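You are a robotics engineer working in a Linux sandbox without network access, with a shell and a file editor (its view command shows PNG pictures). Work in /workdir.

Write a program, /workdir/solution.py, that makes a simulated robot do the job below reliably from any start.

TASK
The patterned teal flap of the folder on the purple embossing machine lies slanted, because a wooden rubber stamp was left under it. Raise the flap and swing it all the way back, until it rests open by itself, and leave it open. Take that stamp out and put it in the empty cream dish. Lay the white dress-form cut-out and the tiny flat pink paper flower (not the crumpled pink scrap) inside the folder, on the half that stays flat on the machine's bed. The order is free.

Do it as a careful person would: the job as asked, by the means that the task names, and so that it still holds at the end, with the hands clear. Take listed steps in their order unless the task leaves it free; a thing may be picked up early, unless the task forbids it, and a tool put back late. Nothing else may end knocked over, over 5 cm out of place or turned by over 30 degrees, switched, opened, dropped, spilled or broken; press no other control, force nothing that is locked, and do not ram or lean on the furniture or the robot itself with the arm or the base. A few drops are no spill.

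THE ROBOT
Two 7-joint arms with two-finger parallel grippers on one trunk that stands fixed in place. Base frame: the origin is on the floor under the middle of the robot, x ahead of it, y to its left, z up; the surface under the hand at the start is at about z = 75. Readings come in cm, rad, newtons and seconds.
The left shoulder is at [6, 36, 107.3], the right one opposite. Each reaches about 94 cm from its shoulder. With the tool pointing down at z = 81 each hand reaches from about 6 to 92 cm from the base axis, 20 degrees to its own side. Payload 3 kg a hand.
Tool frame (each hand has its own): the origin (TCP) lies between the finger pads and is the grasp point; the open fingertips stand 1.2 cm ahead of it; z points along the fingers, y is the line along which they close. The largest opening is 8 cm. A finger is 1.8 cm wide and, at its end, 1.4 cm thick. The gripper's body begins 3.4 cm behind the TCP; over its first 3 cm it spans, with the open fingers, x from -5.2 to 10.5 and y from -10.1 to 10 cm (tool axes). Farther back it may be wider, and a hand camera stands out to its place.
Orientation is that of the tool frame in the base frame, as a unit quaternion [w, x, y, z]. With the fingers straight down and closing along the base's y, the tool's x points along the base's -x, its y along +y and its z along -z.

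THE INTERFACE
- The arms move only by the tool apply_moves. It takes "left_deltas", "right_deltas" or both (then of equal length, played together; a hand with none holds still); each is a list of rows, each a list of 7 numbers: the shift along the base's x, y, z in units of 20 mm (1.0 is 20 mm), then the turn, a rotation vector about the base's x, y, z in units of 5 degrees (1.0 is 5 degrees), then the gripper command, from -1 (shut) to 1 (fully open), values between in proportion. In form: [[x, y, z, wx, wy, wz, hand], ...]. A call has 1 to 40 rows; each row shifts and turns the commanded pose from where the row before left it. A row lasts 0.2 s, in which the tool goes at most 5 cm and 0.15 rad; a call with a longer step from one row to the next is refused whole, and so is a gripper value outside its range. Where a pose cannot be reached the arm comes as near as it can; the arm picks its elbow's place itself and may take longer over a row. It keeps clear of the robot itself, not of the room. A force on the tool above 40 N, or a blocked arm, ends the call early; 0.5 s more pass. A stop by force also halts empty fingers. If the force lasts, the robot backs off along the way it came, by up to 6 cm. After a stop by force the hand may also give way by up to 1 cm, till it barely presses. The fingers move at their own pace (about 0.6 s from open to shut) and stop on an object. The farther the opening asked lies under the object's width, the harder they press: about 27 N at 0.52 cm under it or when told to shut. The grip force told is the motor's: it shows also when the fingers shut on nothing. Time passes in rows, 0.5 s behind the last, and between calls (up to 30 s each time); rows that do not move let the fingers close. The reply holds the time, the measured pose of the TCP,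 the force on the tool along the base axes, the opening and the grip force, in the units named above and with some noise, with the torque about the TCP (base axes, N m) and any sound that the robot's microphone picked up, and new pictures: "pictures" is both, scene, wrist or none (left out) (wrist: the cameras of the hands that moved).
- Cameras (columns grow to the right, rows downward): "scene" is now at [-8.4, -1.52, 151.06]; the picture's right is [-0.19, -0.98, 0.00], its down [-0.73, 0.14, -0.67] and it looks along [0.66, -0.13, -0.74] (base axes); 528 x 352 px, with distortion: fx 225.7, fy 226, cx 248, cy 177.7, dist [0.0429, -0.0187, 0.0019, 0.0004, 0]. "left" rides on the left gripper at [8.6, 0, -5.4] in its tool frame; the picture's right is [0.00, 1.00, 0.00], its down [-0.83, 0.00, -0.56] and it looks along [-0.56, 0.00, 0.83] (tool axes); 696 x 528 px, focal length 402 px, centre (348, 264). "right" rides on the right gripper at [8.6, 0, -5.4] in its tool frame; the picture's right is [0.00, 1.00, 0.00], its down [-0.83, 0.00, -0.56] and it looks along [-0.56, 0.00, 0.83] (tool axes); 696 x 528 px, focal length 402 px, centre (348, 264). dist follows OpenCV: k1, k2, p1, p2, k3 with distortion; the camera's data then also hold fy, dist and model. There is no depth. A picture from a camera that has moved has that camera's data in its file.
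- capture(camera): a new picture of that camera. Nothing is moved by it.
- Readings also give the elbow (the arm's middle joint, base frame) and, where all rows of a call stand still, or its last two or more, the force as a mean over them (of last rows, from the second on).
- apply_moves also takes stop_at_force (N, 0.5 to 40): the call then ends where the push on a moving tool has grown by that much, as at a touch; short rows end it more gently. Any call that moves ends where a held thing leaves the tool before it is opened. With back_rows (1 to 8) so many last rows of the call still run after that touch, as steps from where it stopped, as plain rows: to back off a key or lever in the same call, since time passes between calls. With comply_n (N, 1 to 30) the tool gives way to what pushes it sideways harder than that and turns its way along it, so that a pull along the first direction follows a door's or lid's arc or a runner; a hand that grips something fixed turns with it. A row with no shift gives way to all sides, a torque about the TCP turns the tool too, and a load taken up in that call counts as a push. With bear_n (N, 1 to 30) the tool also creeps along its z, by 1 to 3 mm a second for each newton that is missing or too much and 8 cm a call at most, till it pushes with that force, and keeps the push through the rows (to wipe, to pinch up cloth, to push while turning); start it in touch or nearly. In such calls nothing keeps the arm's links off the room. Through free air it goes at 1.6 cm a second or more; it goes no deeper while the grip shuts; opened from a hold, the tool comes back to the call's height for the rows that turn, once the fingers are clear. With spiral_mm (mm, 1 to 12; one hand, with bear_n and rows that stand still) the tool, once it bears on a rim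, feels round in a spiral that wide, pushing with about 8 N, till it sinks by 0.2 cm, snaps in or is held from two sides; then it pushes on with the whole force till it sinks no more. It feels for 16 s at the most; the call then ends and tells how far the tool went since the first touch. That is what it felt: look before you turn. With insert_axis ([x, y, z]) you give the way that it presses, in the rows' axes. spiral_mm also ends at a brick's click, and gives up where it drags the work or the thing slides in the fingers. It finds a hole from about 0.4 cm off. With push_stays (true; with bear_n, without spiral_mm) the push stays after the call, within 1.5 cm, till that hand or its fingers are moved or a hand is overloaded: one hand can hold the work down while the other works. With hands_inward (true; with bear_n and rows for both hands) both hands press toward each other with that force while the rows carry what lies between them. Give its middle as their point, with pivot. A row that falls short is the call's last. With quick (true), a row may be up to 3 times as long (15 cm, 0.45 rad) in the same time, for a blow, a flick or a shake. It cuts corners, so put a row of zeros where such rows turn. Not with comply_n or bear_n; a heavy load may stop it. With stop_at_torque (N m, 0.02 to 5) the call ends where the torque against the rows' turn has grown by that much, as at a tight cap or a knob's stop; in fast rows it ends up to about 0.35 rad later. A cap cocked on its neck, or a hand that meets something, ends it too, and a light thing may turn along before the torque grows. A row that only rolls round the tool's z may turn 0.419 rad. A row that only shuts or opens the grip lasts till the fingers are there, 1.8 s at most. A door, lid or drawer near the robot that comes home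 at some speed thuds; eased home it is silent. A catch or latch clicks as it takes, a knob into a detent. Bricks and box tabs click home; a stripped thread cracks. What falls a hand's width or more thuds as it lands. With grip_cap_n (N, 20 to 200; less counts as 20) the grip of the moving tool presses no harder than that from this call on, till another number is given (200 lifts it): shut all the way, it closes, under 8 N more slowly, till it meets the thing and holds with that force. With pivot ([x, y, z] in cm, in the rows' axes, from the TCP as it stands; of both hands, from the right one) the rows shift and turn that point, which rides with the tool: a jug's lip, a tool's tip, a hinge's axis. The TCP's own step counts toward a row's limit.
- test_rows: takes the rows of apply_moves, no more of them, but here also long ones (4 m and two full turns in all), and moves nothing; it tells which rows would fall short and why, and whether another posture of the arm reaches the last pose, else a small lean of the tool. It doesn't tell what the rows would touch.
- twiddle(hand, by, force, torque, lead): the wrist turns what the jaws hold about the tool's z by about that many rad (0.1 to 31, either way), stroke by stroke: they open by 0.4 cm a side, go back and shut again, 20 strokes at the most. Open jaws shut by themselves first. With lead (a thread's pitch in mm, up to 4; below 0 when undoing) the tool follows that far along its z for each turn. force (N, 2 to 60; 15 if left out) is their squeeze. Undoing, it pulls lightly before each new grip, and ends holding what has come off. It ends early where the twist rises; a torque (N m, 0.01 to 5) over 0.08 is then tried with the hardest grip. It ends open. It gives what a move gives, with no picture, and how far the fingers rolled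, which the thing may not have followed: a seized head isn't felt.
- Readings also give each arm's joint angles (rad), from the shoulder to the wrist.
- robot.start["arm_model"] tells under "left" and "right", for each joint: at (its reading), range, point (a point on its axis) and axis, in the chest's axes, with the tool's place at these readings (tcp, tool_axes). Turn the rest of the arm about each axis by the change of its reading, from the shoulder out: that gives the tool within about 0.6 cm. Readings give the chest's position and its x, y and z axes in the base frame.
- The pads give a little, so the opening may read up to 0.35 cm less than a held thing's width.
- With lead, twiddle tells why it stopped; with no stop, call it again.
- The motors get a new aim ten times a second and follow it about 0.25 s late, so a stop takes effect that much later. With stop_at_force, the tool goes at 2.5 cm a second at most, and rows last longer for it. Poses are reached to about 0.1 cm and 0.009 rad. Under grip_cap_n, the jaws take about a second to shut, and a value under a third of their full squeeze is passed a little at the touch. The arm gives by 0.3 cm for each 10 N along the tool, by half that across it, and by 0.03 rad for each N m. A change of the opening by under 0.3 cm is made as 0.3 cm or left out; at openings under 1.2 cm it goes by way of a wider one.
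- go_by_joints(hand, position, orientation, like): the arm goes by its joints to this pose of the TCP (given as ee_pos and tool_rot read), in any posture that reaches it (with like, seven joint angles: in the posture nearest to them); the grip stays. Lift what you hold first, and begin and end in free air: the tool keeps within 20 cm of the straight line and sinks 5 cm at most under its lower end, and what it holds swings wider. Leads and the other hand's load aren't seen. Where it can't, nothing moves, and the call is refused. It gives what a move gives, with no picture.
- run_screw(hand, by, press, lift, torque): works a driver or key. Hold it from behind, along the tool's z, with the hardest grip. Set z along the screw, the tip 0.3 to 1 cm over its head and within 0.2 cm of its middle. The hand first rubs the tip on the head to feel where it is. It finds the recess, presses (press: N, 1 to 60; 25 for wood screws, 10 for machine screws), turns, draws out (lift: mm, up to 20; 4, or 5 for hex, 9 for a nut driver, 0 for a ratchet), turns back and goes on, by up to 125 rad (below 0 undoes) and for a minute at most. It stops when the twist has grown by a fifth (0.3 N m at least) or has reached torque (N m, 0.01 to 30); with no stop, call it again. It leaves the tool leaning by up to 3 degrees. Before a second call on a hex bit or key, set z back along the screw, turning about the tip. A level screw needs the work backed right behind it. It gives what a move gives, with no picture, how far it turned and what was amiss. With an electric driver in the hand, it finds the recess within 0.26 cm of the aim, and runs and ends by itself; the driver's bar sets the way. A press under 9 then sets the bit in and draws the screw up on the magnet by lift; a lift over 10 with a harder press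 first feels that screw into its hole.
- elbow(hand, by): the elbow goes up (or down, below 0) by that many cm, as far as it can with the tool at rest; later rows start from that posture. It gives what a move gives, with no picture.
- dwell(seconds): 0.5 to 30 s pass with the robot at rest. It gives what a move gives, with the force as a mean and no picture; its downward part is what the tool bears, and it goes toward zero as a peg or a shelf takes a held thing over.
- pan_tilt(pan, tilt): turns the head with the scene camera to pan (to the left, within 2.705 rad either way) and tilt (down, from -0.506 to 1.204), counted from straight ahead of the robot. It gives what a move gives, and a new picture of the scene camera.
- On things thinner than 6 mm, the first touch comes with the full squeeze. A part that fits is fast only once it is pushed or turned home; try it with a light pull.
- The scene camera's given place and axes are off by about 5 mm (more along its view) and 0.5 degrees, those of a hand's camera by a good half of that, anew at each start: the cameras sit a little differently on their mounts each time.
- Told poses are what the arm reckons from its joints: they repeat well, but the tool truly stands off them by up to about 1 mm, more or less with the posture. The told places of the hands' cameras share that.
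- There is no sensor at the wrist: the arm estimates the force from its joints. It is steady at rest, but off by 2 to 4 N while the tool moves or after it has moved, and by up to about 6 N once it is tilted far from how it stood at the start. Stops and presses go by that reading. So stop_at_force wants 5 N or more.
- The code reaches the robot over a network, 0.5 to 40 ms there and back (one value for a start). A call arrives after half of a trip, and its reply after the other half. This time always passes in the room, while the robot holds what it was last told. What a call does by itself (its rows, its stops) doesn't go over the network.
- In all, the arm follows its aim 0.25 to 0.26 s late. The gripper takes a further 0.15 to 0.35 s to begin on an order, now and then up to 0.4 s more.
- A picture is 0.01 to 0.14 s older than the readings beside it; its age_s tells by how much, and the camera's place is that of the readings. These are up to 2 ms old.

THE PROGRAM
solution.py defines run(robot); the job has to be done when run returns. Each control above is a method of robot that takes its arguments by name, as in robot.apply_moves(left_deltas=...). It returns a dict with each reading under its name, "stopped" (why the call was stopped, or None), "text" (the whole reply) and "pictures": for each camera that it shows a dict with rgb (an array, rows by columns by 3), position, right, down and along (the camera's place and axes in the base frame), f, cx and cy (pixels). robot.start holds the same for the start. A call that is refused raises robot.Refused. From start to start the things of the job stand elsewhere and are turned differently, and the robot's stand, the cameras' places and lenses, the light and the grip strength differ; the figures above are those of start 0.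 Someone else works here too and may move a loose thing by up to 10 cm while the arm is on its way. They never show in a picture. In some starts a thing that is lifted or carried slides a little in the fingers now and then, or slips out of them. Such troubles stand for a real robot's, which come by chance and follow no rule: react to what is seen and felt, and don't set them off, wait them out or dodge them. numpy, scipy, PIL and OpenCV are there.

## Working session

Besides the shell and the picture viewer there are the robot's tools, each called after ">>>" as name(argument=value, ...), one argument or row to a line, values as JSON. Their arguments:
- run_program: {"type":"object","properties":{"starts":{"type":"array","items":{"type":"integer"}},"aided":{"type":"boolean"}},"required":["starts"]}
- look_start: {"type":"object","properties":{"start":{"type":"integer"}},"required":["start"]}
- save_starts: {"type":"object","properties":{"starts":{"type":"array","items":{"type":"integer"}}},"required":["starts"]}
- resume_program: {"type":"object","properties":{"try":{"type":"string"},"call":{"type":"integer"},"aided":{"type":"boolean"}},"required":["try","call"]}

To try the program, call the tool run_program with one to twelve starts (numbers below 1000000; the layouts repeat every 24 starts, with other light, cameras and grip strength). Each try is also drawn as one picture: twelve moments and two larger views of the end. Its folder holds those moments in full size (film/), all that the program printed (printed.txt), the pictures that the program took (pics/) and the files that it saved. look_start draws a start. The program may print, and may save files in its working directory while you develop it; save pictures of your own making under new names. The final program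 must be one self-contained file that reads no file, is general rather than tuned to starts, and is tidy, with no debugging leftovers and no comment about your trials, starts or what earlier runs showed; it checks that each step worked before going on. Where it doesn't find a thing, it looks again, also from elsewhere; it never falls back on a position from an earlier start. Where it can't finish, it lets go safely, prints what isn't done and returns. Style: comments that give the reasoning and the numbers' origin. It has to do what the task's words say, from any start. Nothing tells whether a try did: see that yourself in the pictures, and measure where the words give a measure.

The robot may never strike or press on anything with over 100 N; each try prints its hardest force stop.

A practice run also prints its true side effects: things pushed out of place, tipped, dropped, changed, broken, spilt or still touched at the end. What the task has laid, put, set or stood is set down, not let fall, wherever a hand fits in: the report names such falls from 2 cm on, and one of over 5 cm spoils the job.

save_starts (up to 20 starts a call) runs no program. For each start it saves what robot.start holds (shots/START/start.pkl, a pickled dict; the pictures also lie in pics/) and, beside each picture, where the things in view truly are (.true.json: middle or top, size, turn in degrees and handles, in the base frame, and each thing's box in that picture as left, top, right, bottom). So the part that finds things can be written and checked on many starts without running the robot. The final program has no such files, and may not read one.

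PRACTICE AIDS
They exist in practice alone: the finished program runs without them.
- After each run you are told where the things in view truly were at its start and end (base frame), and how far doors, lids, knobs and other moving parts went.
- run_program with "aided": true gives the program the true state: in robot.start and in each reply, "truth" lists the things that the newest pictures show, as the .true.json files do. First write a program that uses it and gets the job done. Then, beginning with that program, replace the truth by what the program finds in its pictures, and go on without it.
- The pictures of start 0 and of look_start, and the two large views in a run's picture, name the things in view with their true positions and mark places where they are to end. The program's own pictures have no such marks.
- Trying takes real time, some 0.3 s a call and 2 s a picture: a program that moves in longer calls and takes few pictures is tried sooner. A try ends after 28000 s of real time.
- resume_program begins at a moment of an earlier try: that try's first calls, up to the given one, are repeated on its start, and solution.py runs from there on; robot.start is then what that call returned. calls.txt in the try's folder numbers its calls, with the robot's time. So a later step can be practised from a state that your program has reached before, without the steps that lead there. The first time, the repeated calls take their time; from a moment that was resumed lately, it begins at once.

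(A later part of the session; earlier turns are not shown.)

```bash
cd /workdir; ls; ls src dev runs; cat build.sh; wc -l src/*
```

```text
__pycache__
build.sh
dev
pics
runs
shots
solution.py
src
start0
dev:
a.png
b.png
base.py
crops.py
data.py
ed.py
geo.py
m_left0.png
m_left1.png
m_left2.png
m_left3.png
m_right0.png
m_right1.png
m_right2.png
m_right3.png
mont.py
odd.sh
plantest.py
pt.py
replay.py
show.py
stampstudy.py
t1.py
t_cal.py
t_clutter.py
t_col.py
t_fing.py
t_machine.py
t_match.py
t_plan.py
t_rect.py
t_stampsil.py
t_stereo.py
t_tv.py
t_vis.py
truth.py
tumble.py

runs:
003_start0
004_start0
005_start13
005_start22
006_start13
006_start46
007_start7
008_start1
008_start14
008_start17
008_start22
008_start3
008_start8
009_start26
009_start28
009_start29
009_start30
009_start33
009_start34
009_start35
009_start36
009_start39
009_start40
009_start42
009_start43
010_start28
011_start28
011_start34
012_start28
012_start34
013_start10
013_start11
013_start12
013_start14
013_start17
013_start18
013_start2
013_start4
013_start42
013_start5
013_start6
013_start9
014_start0
014_start1
014_start13
014_start22
014_start26
014_start3
014_start7
014_start8

src:
1_head.py
2_arms.py
3_eyes.py
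3_truth.py
4_plan.py
5_job.py
5_job_aided.py
9_dev.py
9_drop.py
cd /workdir/src
cat 1_head.py 2_arms.py 3_eyes.py 4_plan.py 5_job.py > ../solution.py
[ -n "$1" ] && cat 9_dev.py >> ../solution.py
[ "$1" = drop ] && cat 9_drop.py >> ../solution.py && echo "$2" >> ../solution.py
python3 -m py_compile ../solution.py && wc -l ../solution.py
  115 src/1_head.py
  184 src/2_arms.py
  303 src/3_eyes.py
   30 src/3_truth.py
  217 src/4_plan.py
  288 src/5_job.py
   89 src/5_job_aided.py
   63 src/9_dev.py
   38 src/9_drop.py
 1327 total
```

```bash
cd /workdir; cat src/1_head.py src/2_arms.py
```

```text
"""Open the embossing folder, put the stamp in the dish, lay the dress form and the flower inside.

The flap's hinge has enough friction to hold it near upright, and fully open the flap can overhang
the dish. So the flap is first stood upright, then the stamp is moved, then the flap is eased down
to its stop, and last the two paper things are laid on the flat half.

Lengths are in cm, angles in degrees. A hand's pose is [x, y, z, yaw, tilt_x, tilt_y]: fingers
down and closing along y, turned by yaw about the vertical, then tilted by that rotation vector.
"""
import itertools
from collections import Counter
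from dataclasses import dataclass, replace

import cv2
import numpy as np
from scipy import ndimage, optimize
from scipy.spatial import cKDTree
from scipy.spatial.transform import Rotation

HANDS = ("right", "left")
UP = np.array([0.0, 0.0, 1.0])

# The arm, from robot.start["arm_model"]: upper arm and forearm span 71.9 cm at most (1 cm is
# kept in reserve); the wrist lies 20.7 cm behind the TCP and 8.8 cm off the tool's axis.
ARM_SPAN, WRIST_BACK, WRIST_OFF = 70.9, 20.7, 8.8
TIP = 1.2                       # the fingertips stand this far ahead of the TCP
OPEN = 8.0                      # largest opening
TOUCH = 6.0                     # N; just over the error of the force reading

# Sizes of the things, measured by triangulation in the hand cameras' pictures.
TABLE = 75.0
PLATFORM = TABLE + 2.6          # the machine's white base
BED = TABLE + 3.9               # top of the folder's flat half
HINGE = BED + 0.1
FLAP_HALF, FLAP_WIDTH = 7.75, 13.0      # half its length along the hinge; hinge to free edge
FLAP_UPRIGHT, FLAP_OPEN = 101.0, 150.0  # friction holds it from 76 to 104; its stop is at 150
DISH_RADIUS, DISH_RIM = 4.5, TABLE + 3.1
# The machine as boxes (along the hinge, across it to the left, height) from the hinge's middle.
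MACHINE_BOXES = (
    ((-10.0, 32.5), (-16.2, 3.0), (TABLE, PLATFORM)),       # platform
    ((-8.8, 9.0), (-14.2, 1.0), (TABLE, BED)),              # bed with the flat half
    ((8.3, 17.0), (-16.8, 3.6), (TABLE, TABLE + 12.7)),     # roller housing
    ((10.5, 14.5), (-25.0, -16.8), (TABLE + 7, TABLE + 17)),  # crank
)


class GiveUp(Exception):
    """A step cannot be done; the message says which."""


def turn_z(angle):
    c, s = np.cos(np.radians(angle)), np.sin(np.radians(angle))
    return np.array([[c, -s, 0.0], [s, c, 0.0], [0.0, 0.0, 1.0]])


def wrap(angle, period=360.0):
    return (angle + period / 2) % period - period / 2


def make_pose(point, yaw=0.0, lean=0.0, side=0.0):
    """A pose whose fingers lean away from the hand's camera by `lean`, and toward the tool's y by `side`."""
    return np.array([*point, yaw, *(turn_z(yaw) @ [side, -lean, 0.0])[:2]])


def axes_of(pose):
    tilt = Rotation.from_rotvec([pose[4], pose[5], 0.0], degrees=True).as_matrix()
    return tilt @ turn_z(pose[3]) @ np.diag([-1.0, 1.0, -1.0])


def shifted(pose, shift):
    return pose + np.array([*shift, 0.0, 0.0, 0.0])


def at_height(pose, z):
    return shifted(pose, (0.0, 0.0, z - pose[2]))


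def steps_along(path, step, turn):
    """The poses of a path, cut into steps of at most `step` cm and `turn` degrees."""
    poses = [path[0]]
    for a, b in zip(path, path[1:]):
        angle = abs(b[3] - a[3]) + np.linalg.norm(b[4:] - a[4:])
        n = max(1, int(np.ceil(max(np.linalg.norm(b[:3] - a[:3]) / step, angle / turn))))
        poses += [a + (b - a) * k / n for k in range(1, n + 1)]
    return poses


@dataclass
class Machine:
    """Where the middle of the hinge is, which way it runs, and how far the flap is open."""
    x: float
    y: float
    yaw: float
    flap: float

    def to_base(self, points):
        return np.asarray(points, float) @ turn_z(self.yaw).T + [self.x, self.y, 0.0]

    def to_local(self, points):
        return (np.asarray(points, float) - [self.x, self.y, 0.0]) @ turn_z(self.yaw)

    def on_flap(self, along, radius, angle=None):
        angle = np.radians(self.flap if angle is None else angle)
        return self.to_base([along, -radius * np.cos(angle), HINGE + radius * np.sin(angle)])


@dataclass
class Thing:
    """A loose thing: the middle of its foot, the heading of its length, and its size as it lies."""
    name: str
    foot: np.ndarray
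    yaw: float
    size: tuple


# ---------------------------------------------------------------- moving the arms

class Arms:
    """Moves the hands through poses and keeps the newest readings."""

    def __init__(self, robot):
        self.robot = robot
        self.readings = robot.start
        self.opening = {hand: OPEN for hand in HANDS}
        chest = np.array(robot.start["chest position"])
        self.shoulder = {hand: chest + robot.start["arm_model"][hand]["point"][0] for hand in HANDS}

    def pose(self, hand):
        w, x, y, z = self.readings[hand + "_tool_rot"]
        return self.pose_with(hand, self.readings[hand + "_ee_pos"], Rotation.from_quat([x, y, z, w]).as_matrix())

    def pose_with(self, hand, point, axes):
        tilt = Rotation.align_vectors([axes[:, 2]], [-UP])[0]
        closing = tilt.inv().apply(axes[:, 1])
        yaw = self.unwound(hand, np.degrees(np.arctan2(-closing[0], closing[1])))
        return np.array([*point, yaw, *tilt.as_rotvec(degrees=True)[:2]])

    def width(self, hand):
        return self.readings[hand + "_grip_width"]

    @staticmethod
    def unwound(hand, yaw):
        """The last joint turns from -209 to 119 degrees, mirrored between the arms: this is yaw
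        counted the way round that the joint can go."""
        middle = 70.0 if hand == "right" else -70.0
        return middle + wrap(yaw - middle)

    def wrist(self, hand, pose):
        along = axes_of(pose)[:, 2]
        behind = pose[:3] - WRIST_BACK * along
        out = behind - self.shoulder[hand]
        out -= (out @ along) * along
        return behind - WRIST_OFF * out / np.linalg.norm(out)

    def reaches(self, hand, pose):
        arm = self.wrist(hand, pose) - self.shoulder[hand]
        twist = (pose[3] - np.degrees(np.arctan2(arm[1], arm[0]))) * (1 if hand == "right" else -1)
        return 30.0 < np.linalg.norm(arm) < ARM_SPAN and -95.0 < twist < 185.0

    def move(self, hand, path, step=3.0, **options):
        """Goes through the poses at `step` cm a row. Returns why it stopped early, or None."""
        poses = steps_along([self.pose(hand), *path], step, turn=7.0)
        rows = []
        for a, b in zip(poses, poses[1:]):
            turn = Rotation.from_matrix(axes_of(b) @ axes_of(a).T).as_rotvec(degrees=True)
            rows.append([*(b[:3] - a[:3]) / 2.0, *turn / 5.0])
        for first in range(0, len(rows), 40):
            if self._send(hand, rows[first:first + 40], **options):
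                break
        return self.readings["stopped"]

    def grip(self, hand, opening, **options):
        self.opening[hand] = float(np.clip(opening, 0.0, OPEN))
        self._send(hand, [[0.0] * 6] * 3, **options)

    def _send(self, hand, rows, **options):
        command = self.opening[hand] / 4.0 - 1.0
        rows = [[float(v) for v in row] + [command] for row in rows]
        self.readings = self.robot.apply_moves(**{hand + "_deltas": rows}, **options)
        return self.readings["stopped"]


# ---------------------------------------------------------------- keeping clear

def box_skin(x, y, z, spacing=0.8):
    """Points on the faces of a box."""
    ticks = [np.linspace(low, high, int(np.ceil((high - low) / spacing)) + 1) for low, high in (x, y, z)]
    grid = np.stack(np.meshgrid(*ticks, indexing="ij"), -1)
    skin = np.ones(grid.shape[:3], bool)
    skin[1:-1, 1:-1, 1:-1] = False
    return grid[skin]


def box_distance(points, box):
    low, high = np.array(box).T
    over = np.maximum(low - points, points - high)
    return np.linalg.norm(np.maximum(over, 0.0), axis=-1) + np.minimum(over.max(-1), 0.0)


def finger_boxes(opening):
    """Pad and shank of each finger, in the tool's axes."""
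    parts = (((0.0, 1.4), (-0.9, TIP)), ((0.4, 2.6), (-3.4, -0.9)))
    return [((-0.95, 0.95), tuple(sorted(side * (opening / 2 + y) for y in ys)), z)
            for side in (-1, 1) for ys, z in parts]


# The gripper in its own axes, within the given bounds, as the other hand's camera shows it.
GRIPPER = np.vstack([box_skin(*box) for box in (
    ((-2.2, 2.2), (-10.1, 10.1), (-6.0, -3.4)),     # body, slim near the fingers
    ((-3.1, 3.1), (-10.3, 10.3), (-10.5, -6.0)),
    ((-4.5, 4.5), (-4.5, 4.5), (-17.0, -10.5)),     # flange
    ((-5.2, -2.8), (-1.6, 1.6), (-8.3, -3.4)),      # box on its back
    ((7.0, 10.6), (-1.6, 1.6), (-8.0, -3.4)),       # camera
    ((3.1, 7.0), (-1.0, 1.0), (-9.5, -5.5)),        # camera bracket
)])
WRIST_RADIUS = 7.0


class Room:
    """What a hand has to keep clear of: table, machine, flap, dish and whatever else stands about."""

    def __init__(self, arms):
        self.arms = arms
        self.machine = None
        self.dish = None
        self.clutter = cKDTree(np.zeros((0, 3)))

    def set_clutter(self, points, stamp):
        """Keeps the raised points that are not of the machine, the dish or the stamp, as columns."""
        unknown = self.distance(points, self.machine, skip=("table", "clutter")) > 1.5
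        unknown &= box_distance(self.machine.to_local(points)[:, :2], MACHINE_BOXES[0][:2]) > 1.5
        unknown &= np.linalg.norm(points[:, :2] - self.dish, axis=1) > DISH_RADIUS + 1.5
        if stamp:
            unknown &= np.linalg.norm(points[:, :2] - stamp.foot[:2], axis=1) > stamp.size[0] / 2 + 2.0
        tops = np.unique(np.round(points[unknown] * 2) / 2, axis=0)
        columns = np.vstack([tops - drop * UP for drop in range(10)])
        self.clutter = cKDTree(columns[columns[:, 2] >= TABLE])

    def distance(self, points, machine, skip=()):
        local = machine.to_local(points)
        gaps = [box_distance(local, box) for box in MACHINE_BOXES[2 if "bed" in skip else 0:]]
        if "table" not in skip:
            gaps.append(points[:, 2] - TABLE)
        if "flap" not in skip:
            c, s = np.cos(np.radians(machine.flap)), np.sin(np.radians(machine.flap))
            in_flap = (local - HINGE * UP) @ np.array([[1, 0, 0], [0, -c, s], [0, s, c]]).T
            gaps.append(box_distance(in_flap, ((-FLAP_HALF, FLAP_HALF), (0, FLAP_WIDTH), (-0.1, 0.1))))
            gaps.append(box_distance(in_flap, ((-1.7, 1.7), (0, FLAP_WIDTH + 0.9), (-0.1, 0.2))))
        if self.dish is not None and "dish" not in skip:
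            out, over = np.linalg.norm(points[:, :2] - self.dish, axis=1) - DISH_RADIUS, points[:, 2] - DISH_RIM
            gaps.append(np.hypot(np.maximum(out, 0), np.maximum(over, 0)) + np.minimum(np.maximum(out, over), 0))
        gaps = np.min(gaps, axis=0)
        if "clutter" not in skip:
            # Plain or clear parts show no edges. So clutter counts 1 cm larger than seen, and up to
            # 2 cm beside it and 6 cm over the table the gap counts as barely enough.
            low = points[:, 2] < TABLE + 13.0
            seen = self.clutter.query(points[low], distance_upper_bound=4.0)[0] - 1.0
            beside = self.clutter.query(points[low] * (1, 1, 0) + TABLE * UP, distance_upper_bound=5.0)[0] - 2.0
            doubt = np.maximum(np.maximum(beside, points[low, 2] - TABLE - 6.0), 0.75)
            gaps[low] = np.min([gaps[low], seen, doubt], axis=0)
        return gaps

    def in_dish(self, thing):
        return self.dish is not None and np.linalg.norm(thing.foot[:2] - self.dish) < DISH_RADIUS - 2.5

    def clearance(self, hand, path, opening, load=None, touch=(), machine=None, enough=0.0):
        """The least gap between hand and room along the path (-inf if out of reach). `load` holds
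        points of a carried thing in the tool's axes; `touch` names what fingers and load may meet.
        It ends early once the gap is under `enough`."""
        machine = machine or self.machine
        poses = steps_along(path, step=2.0, turn=10.0)
        if not all(self.arms.reaches(hand, pose) for pose in poses):
            return -np.inf
        fingers = np.vstack([box_skin(*box) for box in finger_boxes(opening)] + ([] if load is None else [load]))
        least = np.inf
        for pose in poses[::-1]:
            axes = axes_of(pose)
            least = min(least,
                        self.distance(GRIPPER @ axes.T + pose[:3], machine).min(),
                        self.distance(fingers @ axes.T + pose[:3], machine, touch).min(),
                        self.distance(self.arms.wrist(hand, pose)[None], machine)[0] - WRIST_RADIUS)
            if least < enough:
                break
        return least


def best_option(options, clearance, wanted=1.5, least=0.7):
    """The best of (cost, option) pairs, where each cm of clearance missing to `wanted` costs 40;
    (inf, None) if none has `least`, which covers the error of what is seen and of the hand's points."""
    best, best_cost = None, np.inf
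    for cost, option in sorted(options, key=lambda pair: pair[0]):
        if cost >= best_cost:
            break
        gap = clearance(option, least)
        if gap >= least and cost + 40 * max(0.0, wanted - gap) < best_cost:
            best, best_cost = option, cost + 40 * max(0.0, wanted - gap)
    return best_cost, best
```

```bash
cd /workdir; cat src/3_eyes.py
```

```text
# ---------------------------------------------------------------- seeing

class View:
    """A picture of a hand's camera as log brightness and two log colour ratios, which shadows
    hardly change. The fingers' grey shanks give the white balance."""

    def __init__(self, picture, pose, opening, load=None):
        self.pose = pose
        self.position = np.array(picture["position"], float)
        self.axes = np.array([picture[name] for name in ("right", "down", "along")])
        self.focal, self.centre = picture["f"], np.array([picture["cx"], picture["cy"]])
        self.burnt = picture["rgb"][..., 1] > 250
        logs = np.log(cv2.GaussianBlur(picture["rgb"].astype(np.float32), (0, 0), 0.8) + 3.0)
        self.colours = np.dstack([logs[..., 1], logs[..., 0] - logs[..., 1], logs[..., 2] - logs[..., 1]])

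        def seen(points):
            return self.project(points @ axes_of(pose).T + pose[:3])

        shanks = seen(np.array([[0.95, side * (opening / 2 + 1.3), -1.65] for side in (-1, 1)])).astype(int)
        patches = [self.colours[v - 12:v + 12, u - 12:u + 12, 1:].reshape(-1, 2) for u, v in shanks]
        self.colours[..., 1:] -= np.median(np.vstack(patches), axis=0)
        own = np.zeros(self.burnt.shape, np.uint8)
        for points in [box_skin(*box, 9.0) for box in finger_boxes(opening)] + ([] if load is None else [load]):
            cv2.fillConvexPoly(own, cv2.convexHull(seen(points).astype(np.int32)), 1)
        self.free = cv2.dilate(own, np.ones((21, 21), np.uint8)) == 0

    def project(self, points):
        ahead = (points - self.position) @ self.axes.T
        return self.centre + self.focal * ahead[..., :2] / np.maximum(ahead[..., 2:], 0.5)

    def ray(self, pixel):
        ray = np.array([*(pixel - self.centre) / self.focal, 1.0]) @ self.axes
        return ray / np.linalg.norm(ray)

    def on_level(self, point, z):
        """Where the line of sight through the point is at height z."""
        ray = point - self.position
        return self.position + ray * (z - self.position[2]) / ray[..., 2:]

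    def mount_error(self):
        """How far the camera is from its told place, in the tool's axes. Each wide-open finger shows
        a "<" where its black pad meets the grey shank, and the corner's place on the tool is known."""
        axes = axes_of(self.pose)
        across, targets = [], []
        for side in (1, -1):
            grey = self.colours[:, ::side, 0]
            fall = np.clip(np.roll(grey, 2, 1) - np.roll(grey, -2, 1), -0.6, 0.6)
            mark = cv2.polylines(np.zeros((101, 101), np.float32), [np.array([[73, 1], [50, 50], [71, 85]])], False, 1.0)
            fit = cv2.filter2D(fall, -1, mark)[398:478, 75:155]     # 40 px, or 0.8 cm, round its usual place
            v, u = np.add(np.unravel_index(fit.argmax(), fit.shape), (398, 75))
            ray = self.ray(np.array([u if side == 1 else grey.shape[1] - 1 - u, v])) @ axes
            across.append(np.eye(3) - np.outer(ray, ray))
            targets.append(across[-1] @ [0.8, -4.9 * side, -0.47])
        return np.linalg.solve(sum(across), sum(targets)) - (self.position - self.pose[:3]) @ axes

    def sample(self, points, pixel):
        """The colours at a map of points that lie `pixel` cm apart, and which of them are seen."""
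        where = self.project(points).astype(np.float32)
        blur = 0.4 * pixel * self.focal / np.linalg.norm(points.mean((0, 1)) - self.position)
        colours = cv2.remap(cv2.GaussianBlur(self.colours, (0, 0), blur), where, None, cv2.INTER_LINEAR,
                            borderMode=cv2.BORDER_REPLICATE)
        return colours, cv2.remap(self.free.astype(np.float32), where, None, cv2.INTER_NEAREST)

    def teal(self):
        """From -1 (not teal) to 1; the folder's red-to-green ratio is -0.18, that of grey 0.02. Glare
        tells nothing, and nor does the purple housing, whose blue shows through the flap."""
        vote = np.clip((-0.06 - self.colours[..., 1]) / 0.05, -1.0, 1.0)
        return np.where(self.burnt | (self.colours[..., 2] > 0.08), np.maximum(vote, 0.0), vote) * self.free


def folder_sheets(machine):
    """The corners of the flat half and of the flap."""
    return [np.array([machine.on_flap(side * FLAP_HALF, radius, angle) for side, radius in
                      ((-1, 0.0), (1, 0.0), (1, FLAP_WIDTH), (-1, FLAP_WIDTH))]) for angle in (0.0, machine.flap)]


def fit_machine(views, guess, fixed):
    """Lays the folder's two sheets over what is teal in the views; if `fixed`, only the flap may
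    move. Returns the machine, and the share of the sheets that is teal less the share that is not."""
    votes = [cv2.resize(view.teal(), None, fx=0.5, fy=0.5, interpolation=cv2.INTER_AREA) for view in views]

    def covers(machine):
        for view, vote in zip(views, votes):
            cover = np.zeros(vote.shape, np.uint8)
            for sheet in folder_sheets(machine):
                cv2.fillConvexPoly(cover, np.round((view.project(sheet) - 0.5) * 8).astype(np.int32), 1, shift=4)
            yield vote[cover > 0]

    def misfit(values):
        return -sum(inside.sum() for inside in covers(Machine(*values)))

    def refined(values, spread):
        simplex = values + spread * np.vstack([np.zeros(4), np.diag([2.0, 2.0, 4.0, 12.0])])
        return optimize.minimize(misfit, values, method="Nelder-Mead",
                                 options=dict(initial_simplex=simplex, xatol=0.05, fatol=5.0)).x

    place = guess.x, guess.y, guess.yaw
    if fixed:
        fits = [(*place, flap) for flap in np.arange(0.0, 160.0)]
    else:
        fits = [refined(refined(np.array([*place, flap]), 1.0), 0.3) for flap in (20.0, 60.0, 100.0, 150.0)]
    machine = Machine(*min(fits, key=misfit))
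    inside = np.concatenate(list(covers(machine)))
    return machine, inside.sum() / (np.abs(inside).sum() + 1000.0)


@dataclass
class Looks:
    """The outline of a thing's top round the point where it is held, the turn after which that
    repeats, its size, and its two colour ratios."""
    outline: np.ndarray
    period: float
    size: tuple
    colour: tuple


def rosette(radius, petals=0.0):
    angles = np.radians(np.arange(0, 360, 6))
    return (radius + petals * np.cos(5 * angles))[:, None] * np.column_stack([np.cos(angles), np.sin(angles)])


# One side of the dress form, from its foot over hips, waist and bust to its neck.
FORM_SIDE = np.array([(-4.7, 1.03), (-4.55, 1.03), (-4.3, 0.45), (-3.7, 0.28), (-2.55, 0.25), (-2.5, 1.05),
                      (-2.35, 1.33), (-1.8, 1.43), (-1.0, 1.3), (0.2, 0.85), (0.7, 0.87), (1.5, 1.25), (2.05, 1.3),
                      (2.35, 1.13), (2.45, 0.38), (2.9, 0.2), (3.2, 0.3), (3.5, 0.22), (3.65, 0.05)])
LOOKS = {
    "form": Looks(np.vstack([FORM_SIDE, FORM_SIDE[::-1] * (1, -1)]), 360, (8.4, 2.4, 0.3), (0.02, -0.03)),
    "flower": Looks(rosette(0.92, 0.1), 72, (2.0, 2.0, 0.5), (0.26, 0.06)),
    "stamp": Looks(np.array([(1, 1), (-1, 1), (-1, -1), (1, -1)]) * (2.83, 1.53), 180, (5.8, 3.2, 2.6), (0.14, -0.29)),
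    "dish": Looks(rosette(DISH_RADIUS), 6, (9.0, 9.0, DISH_RIM - TABLE), (0.07, -0.06)),
}


def level_map(middle, reach, pixel):
    ticks = np.arange(-round(reach / pixel), round(reach / pixel) + 1) * pixel
    return middle + np.dstack([*np.meshgrid(ticks, ticks), np.zeros((len(ticks),) * 2)])


def slopes(image):
    """The gradient as complex numbers; a colour ratio's step counts three times that of brightness."""
    image = cv2.GaussianBlur(image * np.float32([1, 3, 3]) if image.ndim == 3 else image, (0, 0), 0.8)
    return cv2.Scharr(image, -1, 1, 0, scale=1 / 16) + 1j * cv2.Scharr(image, -1, 0, 1, scale=1 / 16)


def stencil(outline, pixel):
    """Weights that average over an outline's inside, and along its rim. Squaring the rim's slope
    doubles its angle, so that bright on dark and dark on bright count alike."""
    half = int(np.abs(outline).max() / pixel) + 4
    fine = np.zeros((8 * half + 4,) * 2, np.float32)
    cv2.fillPoly(fine, [np.round(outline / pixel * 4 + 4 * half + 1.5).astype(np.int32)], 1.0)
    inside = cv2.resize(fine, None, fx=0.25, fy=0.25, interpolation=cv2.INTER_AREA)
    rim = slopes(inside) ** 2
    return inside / inside.sum(), rim / np.abs(rim).sum()


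def match(view, colour, outlines, points, pixel, allowed, count):
    """The places in a level map where sharp edges run all round one of the outlines (by yaw) and
    the colour inside is right: (fit, point, yaw), best first. A true thing fits by 0.35 to 0.65."""
    colours, seen = view.sample(points, pixel)
    squares = slopes(colours) ** 2      # the division lets all steps over about 0.15 count alike
    edges = seen * squares.sum(-1) / (cv2.dilate(np.abs(squares).sum(-1), np.ones((5, 5))) + 0.15 ** 2)
    alike = seen * np.exp(-((colours[..., 1:] - np.float32(colour)) ** 2).sum(-1) / (2 * 0.11 ** 2))

    def mean(image, weights):
        return cv2.filter2D(image, -1, weights, borderType=cv2.BORDER_CONSTANT)

    stencils = {yaw: stencil(outline, pixel) for yaw, outline in outlines.items()}
    fits = np.array([(mean(edges.real, rim.real) + mean(edges.imag, rim.imag)) / np.maximum(mean(seen, np.abs(rim)), 0.7)
                     * np.sqrt(np.clip(mean(alike, inside) / np.maximum(mean(seen, inside), 0.5), 0, 1))
                     for inside, rim in stencils.values()])
    best = fits.max(0)
    best *= allowed & (best == ndimage.maximum_filter(best * allowed, 9))
    found = []
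    for v, u in zip(*np.unravel_index(np.argsort(-best, axis=None)[:count], best.shape)):
        # Chance fits lack a side or two: the geometric mean over eight sectors of the rim shows that.
        yaw = list(stencils)[fits[:, v, u].argmax()]
        rim = stencils[yaw][1]
        half = len(rim) // 2
        edge, shown = (np.pad(image, half)[v:v + len(rim), u:u + len(rim)] for image in (edges, seen))
        down, right = np.mgrid[-half:half + 1, -half:half + 1]
        sector = ((np.degrees(np.arctan2(down, right)) - yaw + 22.5) % 360 // 45).astype(int).ravel()
        weight = np.bincount(sector, (shown * np.abs(rim)).ravel()) + 1e-9
        support = np.maximum(np.bincount(sector, (edge * rim.conj()).real.ravel()) / weight, 0.02)
        evenness = np.exp(np.average(np.log(support), weights=weight)) / np.average(support, weights=weight)
        found.append((best[v, u] * evenness, points[v, u], yaw))
    return sorted(found, key=lambda fit: -fit[0])


def sightings(view, name, middle, reach, allowed):
    """The best fits of a thing whose top is level with `middle`: on a coarse map, then on a fine one."""
    looks = LOOKS[name]

    def turned(yaws):
        return {yaw: looks.outline @ turn_z(yaw)[:2, :2].T for yaw in yaws}

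    points = level_map(middle, reach, 0.2)
    coarse = match(view, looks.colour, turned(range(0, looks.period, 12)), points, 0.2, allowed(points), 12)
    for _, point, yaw in [fit for fit in coarse[:3] if fit[0] > 0.1]:
        outlines = turned([0] if name == "dish" else range(yaw - 12, yaw + 13, 2))
        slack = 0.6
        if name == "stamp":     # the wooden sides, 2.2 cm high, are of the top's colour and join its outline
            slack = 1.5
            for turn, top in outlines.items():
                foot = view.on_level(point + np.column_stack([top, [-2.2] * 4]), point[2]) - point
                outlines[turn] = cv2.convexHull(np.float32([*top, *foot[:, :2]]))[:, 0]
        near = level_map(point, looks.size[0] / 2 + 3.0, 0.08)
        yield match(view, looks.colour, outlines, near, 0.08, np.linalg.norm(near - point, axis=-1) < slack, 1)[0]


def raised_points(first, others, middle, reach):
    """Points that stand over the table: where the first view's edges agree with those of the other
    views at a height of 1 to 10 cm, and clearly better than on the table or the floor."""
    pixel = 0.15
    points = level_map(middle, reach, pixel)
    colours, seen = first.sample(points, pixel)
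    mine = slopes(colours)

    def common(a, b):
        return cv2.GaussianBlur((a * b.conj()).real.sum(-1), (0, 0), 3.5)

    levels = np.array([0.0, *np.arange(TABLE, TABLE + 10.1, 0.25)])
    strength = common(mine, mine) + 0.06 ** 2
    votes, voters = np.zeros((2, len(levels), *seen.shape))
    for other, (k, z) in itertools.product(others, enumerate(levels)):
        colours, also_seen = other.sample(first.on_level(points, z), pixel)
        theirs = slopes(colours)
        also_seen = cv2.erode(also_seen, np.ones((9, 9)))
        votes[k] += also_seen * common(mine, theirs) / np.sqrt(strength * (common(theirs, theirs) + 0.06 ** 2))
        voters[k] += also_seen
    agreement = votes / np.maximum(voters, 1)
    height, best = levels[agreement.argmax(0)], agreement.max(0)
    sure = (cv2.erode(seen, np.ones((9, 9))) * voters[1] > 0) & (height >= TABLE + 1.0)
    sure &= (best > 0.75) & (best > agreement[:3].max(0) + 0.25)
    sure = ndimage.binary_opening(sure, np.ones((3, 3))) & ((np.abs(mine) ** 2).sum(-1) > strength)
    return first.on_level(points[sure], height[sure][:, None])


class Eyes:
    """Takes pictures with the hands and finds things in them."""

    SURE = 0.3      # chance fits stay under this

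    def __init__(self, robot, arms, room):
        self.robot, self.arms, self.room = robot, arms, room
        self.mount_errors = {hand: [] for hand in HANDS}
        self.first_views = [self.view(hand, robot.start["pictures"][hand]) for hand in HANDS]

    def view(self, hand, picture, load=None):
        view = View(picture, self.arms.pose(hand), self.arms.width(hand), load)
        if self.arms.width(hand) > OPEN - 0.1:
            self.mount_errors[hand].append(view.mount_error())
        if self.mount_errors[hand]:
            view.position += axes_of(view.pose) @ np.median(self.mount_errors[hand], axis=0)
        return view

    def look(self, hand, load=None):
        return self.view(hand, self.robot.capture(camera=hand)["pictures"][hand], load)

    @staticmethod
    def rough_machine(views):
        """A first guess from the largest teal patch, if it has at least a fifth of the folder's area."""
        best, best_area = None, 40.0
        for view in views:
            _, _, stats, middles = cv2.connectedComponentsWithStats((view.teal() > 0.5).astype(np.uint8))
            for count, pixel in zip(stats[1:, cv2.CC_STAT_AREA], middles[1:]):
                ray = view.ray(pixel)
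                if ray[2] < -0.4:
                    point = view.on_level(view.position + ray, BED + 2.0)
                    area = count * ((point - view.position) @ view.axes[2] / view.focal) ** 2
                    if area > best_area:
                        best, best_area = Machine(point[0], point[1] + FLAP_WIDTH / 2, 0.0, 20.0), area
        return best

    def supports(self, name):
        """What the thing may lie on: its height, the middle and reach of the search, and where it is."""
        machine, dish = self.room.machine, self.room.dish

        def within(k):
            return lambda points: box_distance(machine.to_local(points)[..., :2], MACHINE_BOXES[k][:2]) < 0

        def in_dish(points):
            return np.linalg.norm(points[..., :2] - dish, axis=-1) < DISH_RADIUS

        on_platform, on_bed = within(0), within(1)
        desk, bed = machine.to_base([-14.0, -6.0, 0.0])[:2], machine.to_base([0.0, -6.5, 0.0])[:2]
        if name == "dish":
            return [(TABLE, desk, 32.0, lambda points: ~on_platform(points))]
        return [(TABLE, desk, 32.0, lambda points: ~on_platform(points) & ~in_dish(points)),
                (TABLE + (1.2 if name == "stamp" else 0.7), dish, 9.0, in_dish),
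                (PLATFORM, bed, 15.0, lambda points: on_platform(points) & ~on_bed(points)),
                (BED, bed, 15.0, on_bed)]

    def find(self, name, views):
        """The thing where it fits best, on any support and in any of the views; or None."""
        size = LOOKS[name].size
        best, best_fit = None, self.SURE
        for view, (level, middle, reach, allowed) in itertools.product(views, self.supports(name)):
            for fit, top, yaw in sightings(view, name, np.array([*middle, level + size[2]]), reach, allowed):
                if fit > best_fit:
                    best, best_fit = Thing(name, top - size[2] * UP, yaw, size), fit
        return best
```

```bash
cd /workdir; cat src/4_plan.py
```

```text
# ---------------------------------------------------------------- planning

@dataclass
class Grasp:
    hand: str
    pose: np.ndarray
    lean: float
    turn: float             # of the hand from the held thing
    width: float            # of the thing between the pads
    opening: float          # on the way down
    load: np.ndarray        # points of the held thing, in the tool's axes
    foot: np.ndarray        # the middle of its foot, likewise
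    thing: Thing


class Planner:
    """Chooses hands, postures and routes that are in reach and clear of the room."""

    HOVER = 7.0             # from this height over its grasp a thing is in the middle of the picture
    FLAP_GAP = 4.5          # the opening that takes in the flap's edge, allowing for 6 degrees of error

    def __init__(self, arms, room):
        self.arms, self.room = arms, room

    def route(self, hand, start, goal):
        """For the empty hand: up, across and down. 88 cm clears the small things on the desk; higher
        routes, or ones drawn back toward the robot, are for passing the raised flap."""
        options = []
        for height, back in itertools.product((88.0, 93.0, 98.0, 103.0), (0.0, 4.0, 10.0)):
            vias = [at_height(shifted(pose, (-back, 0, 0)), max(height, pose[2])) for pose in (start, goal)]
            options.append((height + 2 * back, [start, *vias, goal]))
        opening = self.arms.opening[hand]

        def clearance(path, enough):
            # The two ends were checked when they were chosen, and may be meant to be tight.
            inner = [pose for pose in steps_along(path, 2.0, 10.0)
                     if min(np.linalg.norm(pose[:3] - end[:3]) for end in (start, goal)) > 2.5]
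            return self.room.clearance(hand, inner, opening, enough=enough) if inner else np.inf

        _, path = best_option(options, clearance, wanted=2.0, least=0.5)
        return path and path[1:]

    def swing(self, goal_angle):
        """A hand and its poses to lead the flap's free edge, loosely between the fingers, to an angle.
        The fingers may stand askew to the flap by 32 degrees, which keeps the wide gripper off the
        desk at both ends of the arc, and lets the hand tilt toward its own shoulder for reach."""
        machine = self.room.machine
        # Under a low flap there is room for a finger only if the hand comes in a little over its plane.
        first = max(machine.flap, min(machine.flap + 5.0, 20.0))
        angles = np.linspace(first, goal_angle, int(abs(goal_angle - first) / 5) + 2)
        options = []
        for hand, along, low, high, bias in itertools.product(HANDS, (-3.0, -4.5, -6.0), (2, 8, 15, 22),
                                                              (8, 15, 22, 29), range(-30, 31, 10)):
            leans = np.interp(np.abs(angles - 90), (15, 60), (high, low))
            sides = np.clip(90 - angles + bias, -max(35.0, angles.max() - 120), max(40.0, 60 - angles.min()))
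            askew = np.abs(sides - (90 - angles))
            if askew.max() <= 32:
                options.append((low + 0.6 * high + 0.5 * abs(bias) + 5 * abs(along), (hand, along, leans, sides, askew)))

        def poses(hand, along, leans, sides, _):
            def pose(k, radius):
                turn = Rotation.from_euler("ZXY", [machine.yaw, sides[k], -leans[k]], degrees=True).as_matrix()
                return self.arms.pose_with(hand, machine.on_flap(along, radius, angles[k]),
                                           turn @ np.diag([-1.0, 1.0, -1.0]))
            inside, outside = FLAP_WIDTH - 0.9, FLAP_WIDTH + 3.8
            return pose(0, outside), [pose(k, inside) for k in range(len(angles))], pose(-1, outside)

        def clearance(option, enough):
            before, arc, after = poses(*option)
            legs = [([before, arc[0]], angles[0]), ([arc[-1], after], angles[-1])]
            legs += [([pose], angle) for pose, angle in zip(arc, angles)]
            least = np.inf
            for path, angle in legs:
                least = min(least, self.room.clearance(option[0], path, self.FLAP_GAP, touch=("flap",), enough=enough,
                                                       machine=replace(machine, flap=angle)))
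                if least < enough:
                    break
            return least

        _, option = best_option(options, clearance, wanted=1.2)
        return option and (option[0], *poses(*option), option[4])

    def grasp_at(self, hand, thing, turn, askew, lean, side):
        """The hand is turned by `turn` + `askew` from the thing; closing, the pads square it up. Flat
        things are pinched with the fingertips on their support. The stamp is held by its top 1.1 cm,
        since fingers at its ends do not fit under the dish's rim."""
        length, breadth, height = thing.size
        depth = 1.1 if thing.name == "stamp" else height
        width = length if thing.name == "stamp" and turn % 180 else breadth
        yaw = self.arms.unwound(hand, thing.yaw + turn + askew)
        pose = make_pose(thing.foot, yaw, lean, side)
        pose[:3] += (height - depth) * UP - TIP * axes_of(pose)[:, 2]
        square = axes_of(make_pose(thing.foot, yaw, lean))
        foot = TIP * UP - (height - depth) * UP @ square
        body = box_skin((-length / 2, length / 2), (-breadth / 2, breadth / 2), (0.0, height))
        opening = min(OPEN, width + 2.4 + abs(askew) / 25)
        return Grasp(hand, pose, lean, turn, width, opening, foot + body @ turn_z(thing.yaw + askew).T @ square, foot, thing)

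    def grasps(self, thing):
        """All ways to take the thing, with their costs. The hand leans about the line along which it
        closes, so that the pads stay flat on the thing's sides. To keep the wide gripper off the
        flap, the housing or clutter, it may also stand askew, and for the stamp tilt sideways."""
        if thing.name == "stamp":
            ways = [(90, 0, 3)] + [(0, askew, abs(askew)) for askew in (0, -15, 15, -30, 30)]
            leans, lean_cost, sides = range(-30, 31, 5), 0.5, (0, -4, 4, -8, 8, -15, 15)
        else:
            ways = ([(0, askew, 0.3 * abs(askew)) for askew in (0, -20, 20, -40, 40)] if thing.name == "form"
                    else [(turn, 0, 0) for turn in range(0, 180, 15)])
            leans, lean_cost, sides = (0, -6, 6, -12, 12, -18, 18, -24, 24), 5.0, (0,)
        for hand, (turn, askew, cost), flip, lean, side in itertools.product(HANDS, ways, (0, 180), leans, sides):
            grasp = self.grasp_at(hand, thing, turn + flip, askew, lean, side)
            if self.arms.reaches(hand, grasp.pose):
                yield cost + lean_cost * abs(lean) + side ** 2 / 8 + 0.04 * abs(grasp.pose[3]), grasp

    def grasp_clearance(self, grasp, enough):
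        """The fingertips may meet the thing's support, but not a step of the machine beside it."""
        pads = np.vstack([box_skin(*box) for box in finger_boxes(grasp.opening)[::2]])
        local = self.room.machine.to_local(pads @ axes_of(grasp.pose).T + grasp.pose[:3])
        if min(box_distance(local, box).min() for box in MACHINE_BOXES[:2]) < -0.45:
            return -np.inf
        at_dish = np.linalg.norm(grasp.thing.foot[:2] - self.room.dish) < DISH_RADIUS + 1.0
        return self.room.clearance(grasp.hand, [shifted(grasp.pose, self.HOVER * UP), grasp.pose], grasp.opening,
                                   touch=("table", "bed", "dish")[:2 + int(at_dish)], enough=enough)

    def put_pose(self, grasp, foot, yaw, tip=(0.0, 0.0)):
        """The hand's pose with the thing's foot at `foot`, the hand at `yaw`, the thing tipped by `tip`."""
        pose = make_pose(foot, self.arms.unwound(grasp.hand, yaw), grasp.lean)
        pose[4:] += tip
        pose[:3] = foot - axes_of(pose) @ grasp.foot
        return pose

    def tips(self, hand, foot, amounts):
        """Extra tilts that lean the fingers away from the shoulder, which lengthens the reach."""
        out = foot - self.arms.shoulder[hand]
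        return [(amount, amount * np.array([out[1], -out[0]]) / np.hypot(out[0], out[1])) for amount in amounts]

    def dish_puts(self, grasp):
        """The stamp's corners rest on the dish's wall, 1.2 cm over the table."""
        foot = np.array([*self.room.dish, TABLE + 1.2])
        for yaw, (amount, tip) in itertools.product(range(-180, 180, 15), self.tips(grasp.hand, foot, (0, 5, 10, 15))):
            pose = self.put_pose(grasp, foot, yaw, tip)
            tips = np.vstack([box_skin(*box) for box in finger_boxes(grasp.width + 0.8)]) @ axes_of(pose).T + pose[:3]
            over_wall = np.linalg.norm(tips[:, :2] - foot[:2], axis=1) > DISH_RADIUS - 1.0
            pose[2] += max(0.0, DISH_RIM + 0.15 - tips[over_wall, 2].min())
            yield 3 * amount + 0.05 * abs(pose[3] - grasp.pose[3]), pose

    def folder_puts(self, grasp):
        """Places in the near part of the flat half, where the reach is shortest: the form lengthwise,
        the flower beside it, each 1.4 cm or more inside the edges. The stamp comes here only to be
        gripped anew: crosswise, far from the flap and the housing."""
        machine, name = self.room.machine, grasp.thing.name
        if name == "flower":
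            spots = [(a, b, 2 * np.hypot(a + 4, b + 4.3)) for a in (-4.0, -1.0, 2.0) for b in (-3.3, -4.3, -6.6, -9.8)]
            yaws = range(-180, 180, 30)
        else:
            spots = [(-1.3, -9.3, 0), (-1.3, -6.6, 10), (-1.3, -4.2, 20)] if name == "form" else [(-3.0, -9.6, 0)]
            yaws = [machine.yaw + grasp.turn + turn for turn in ((0, 180) if name == "form" else (90, -90))]
        for (a, b, cost), yaw in itertools.product(spots, yaws):
            foot = machine.to_base([a, b, BED])
            for amount, tip in self.tips(grasp.hand, foot, (0, 3, 6, 9, 12, 16, 20)):
                pose = self.put_pose(grasp, foot, yaw, tip)
                yield cost + 3 * amount + 0.05 * abs(pose[3] - grasp.pose[3]), pose

    def carry(self, grasp, start, put):
        """The cost of a low way to a point over `put`, and that way. It is low so that what slips falls only a little: the load passes
        1.2 cm over the bed, and round the front of the flap and the dish where it has to."""
        machine = self.room.machine
        options = []
        for rise, front in itertools.product((1.2, 3.0, 6.0, 17.0), (None, -12.0, -15.0, -18.0, -22.0)):
            ends = []
            for pose in (start, put):
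                lowest = (grasp.load @ axes_of(pose).T)[:, 2].min()
                ends.append(at_height(pose, max(pose[2], BED + rise - lowest)))
            vias = [] if front is None else [
                shifted(end, turn_z(machine.yaw) @ [min(0.0, front - machine.to_local(end[:3])[0]), 0, 0]) for end in ends]
            options.append((6 * rise + (0 if front is None else -front), [ends[0], *vias, ends[1]]))
        return best_option(options, lambda path, enough: self.room.clearance(
            grasp.hand, path, grasp.width, grasp.load, enough=enough), wanted=1.15)

    def put(self, grasp, start, goal, taken):
        """The cost, the pose and the way to set the held thing down in the "dish" or the "folder",
        clear of the points in `taken`. If there is none, the cost is infinite."""
        options = self.dish_puts(grasp) if goal == "dish" else self.folder_puts(grasp)
        options = [(cost, pose) for cost, pose in options if self.arms.reaches(grasp.hand, pose)]
        taken = cKDTree(np.reshape(taken, (-1, 3))[:, :2])
        spread = np.vstack([grasp.load, *(box_skin(*box) for box in finger_boxes(grasp.width + 1.0)[::2])])

        def clearance(pose, enough):
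            if taken.query((spread @ axes_of(pose).T + pose[:3])[:, :2])[0].min() < 0.6:
                return -np.inf
            return self.room.clearance(grasp.hand, [shifted(pose, 5 * UP), pose], grasp.width + 1.0,
                                       touch=("table", "bed", "dish"), enough=enough)

        best = np.inf, None, None
        for _ in range(4):
            cost, pose = best_option(options, clearance)
            if cost + 25 >= best[0]:        # 25 is what a low way round the flap costs
                break
            way_cost, way = self.carry(grasp, start, pose)
            best = min(best, (cost + way_cost, pose, way), key=lambda put: put[0])
            options = [option for option in options if abs(option[1][3] - pose[3]) > 10]
        return best

    def fetch(self, thing, goal, taken):
        """The cheapest clear grasp from which the thing can also be set down; or None."""
        best, best_cost = None, np.inf
        put_costs = Counter()       # by what decides how the thing can be set down
        for cost, grasp in sorted(self.grasps(thing), key=lambda pair: pair[0]):
            kind = grasp.hand, grasp.lean, thing.name != "flower" and grasp.turn
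            if cost + put_costs[kind] < best_cost:
                gap = self.grasp_clearance(grasp, 0.5)
                cost += 40 * max(0.0, 1.2 - gap)
                if gap >= 0.5 and cost + put_costs[kind] < best_cost:
                    put_costs[kind] = self.put(grasp, grasp.pose, goal, taken)[0]
                    if cost + put_costs[kind] < best_cost:
                        best, best_cost = grasp, cost + put_costs[kind]
        return best
```

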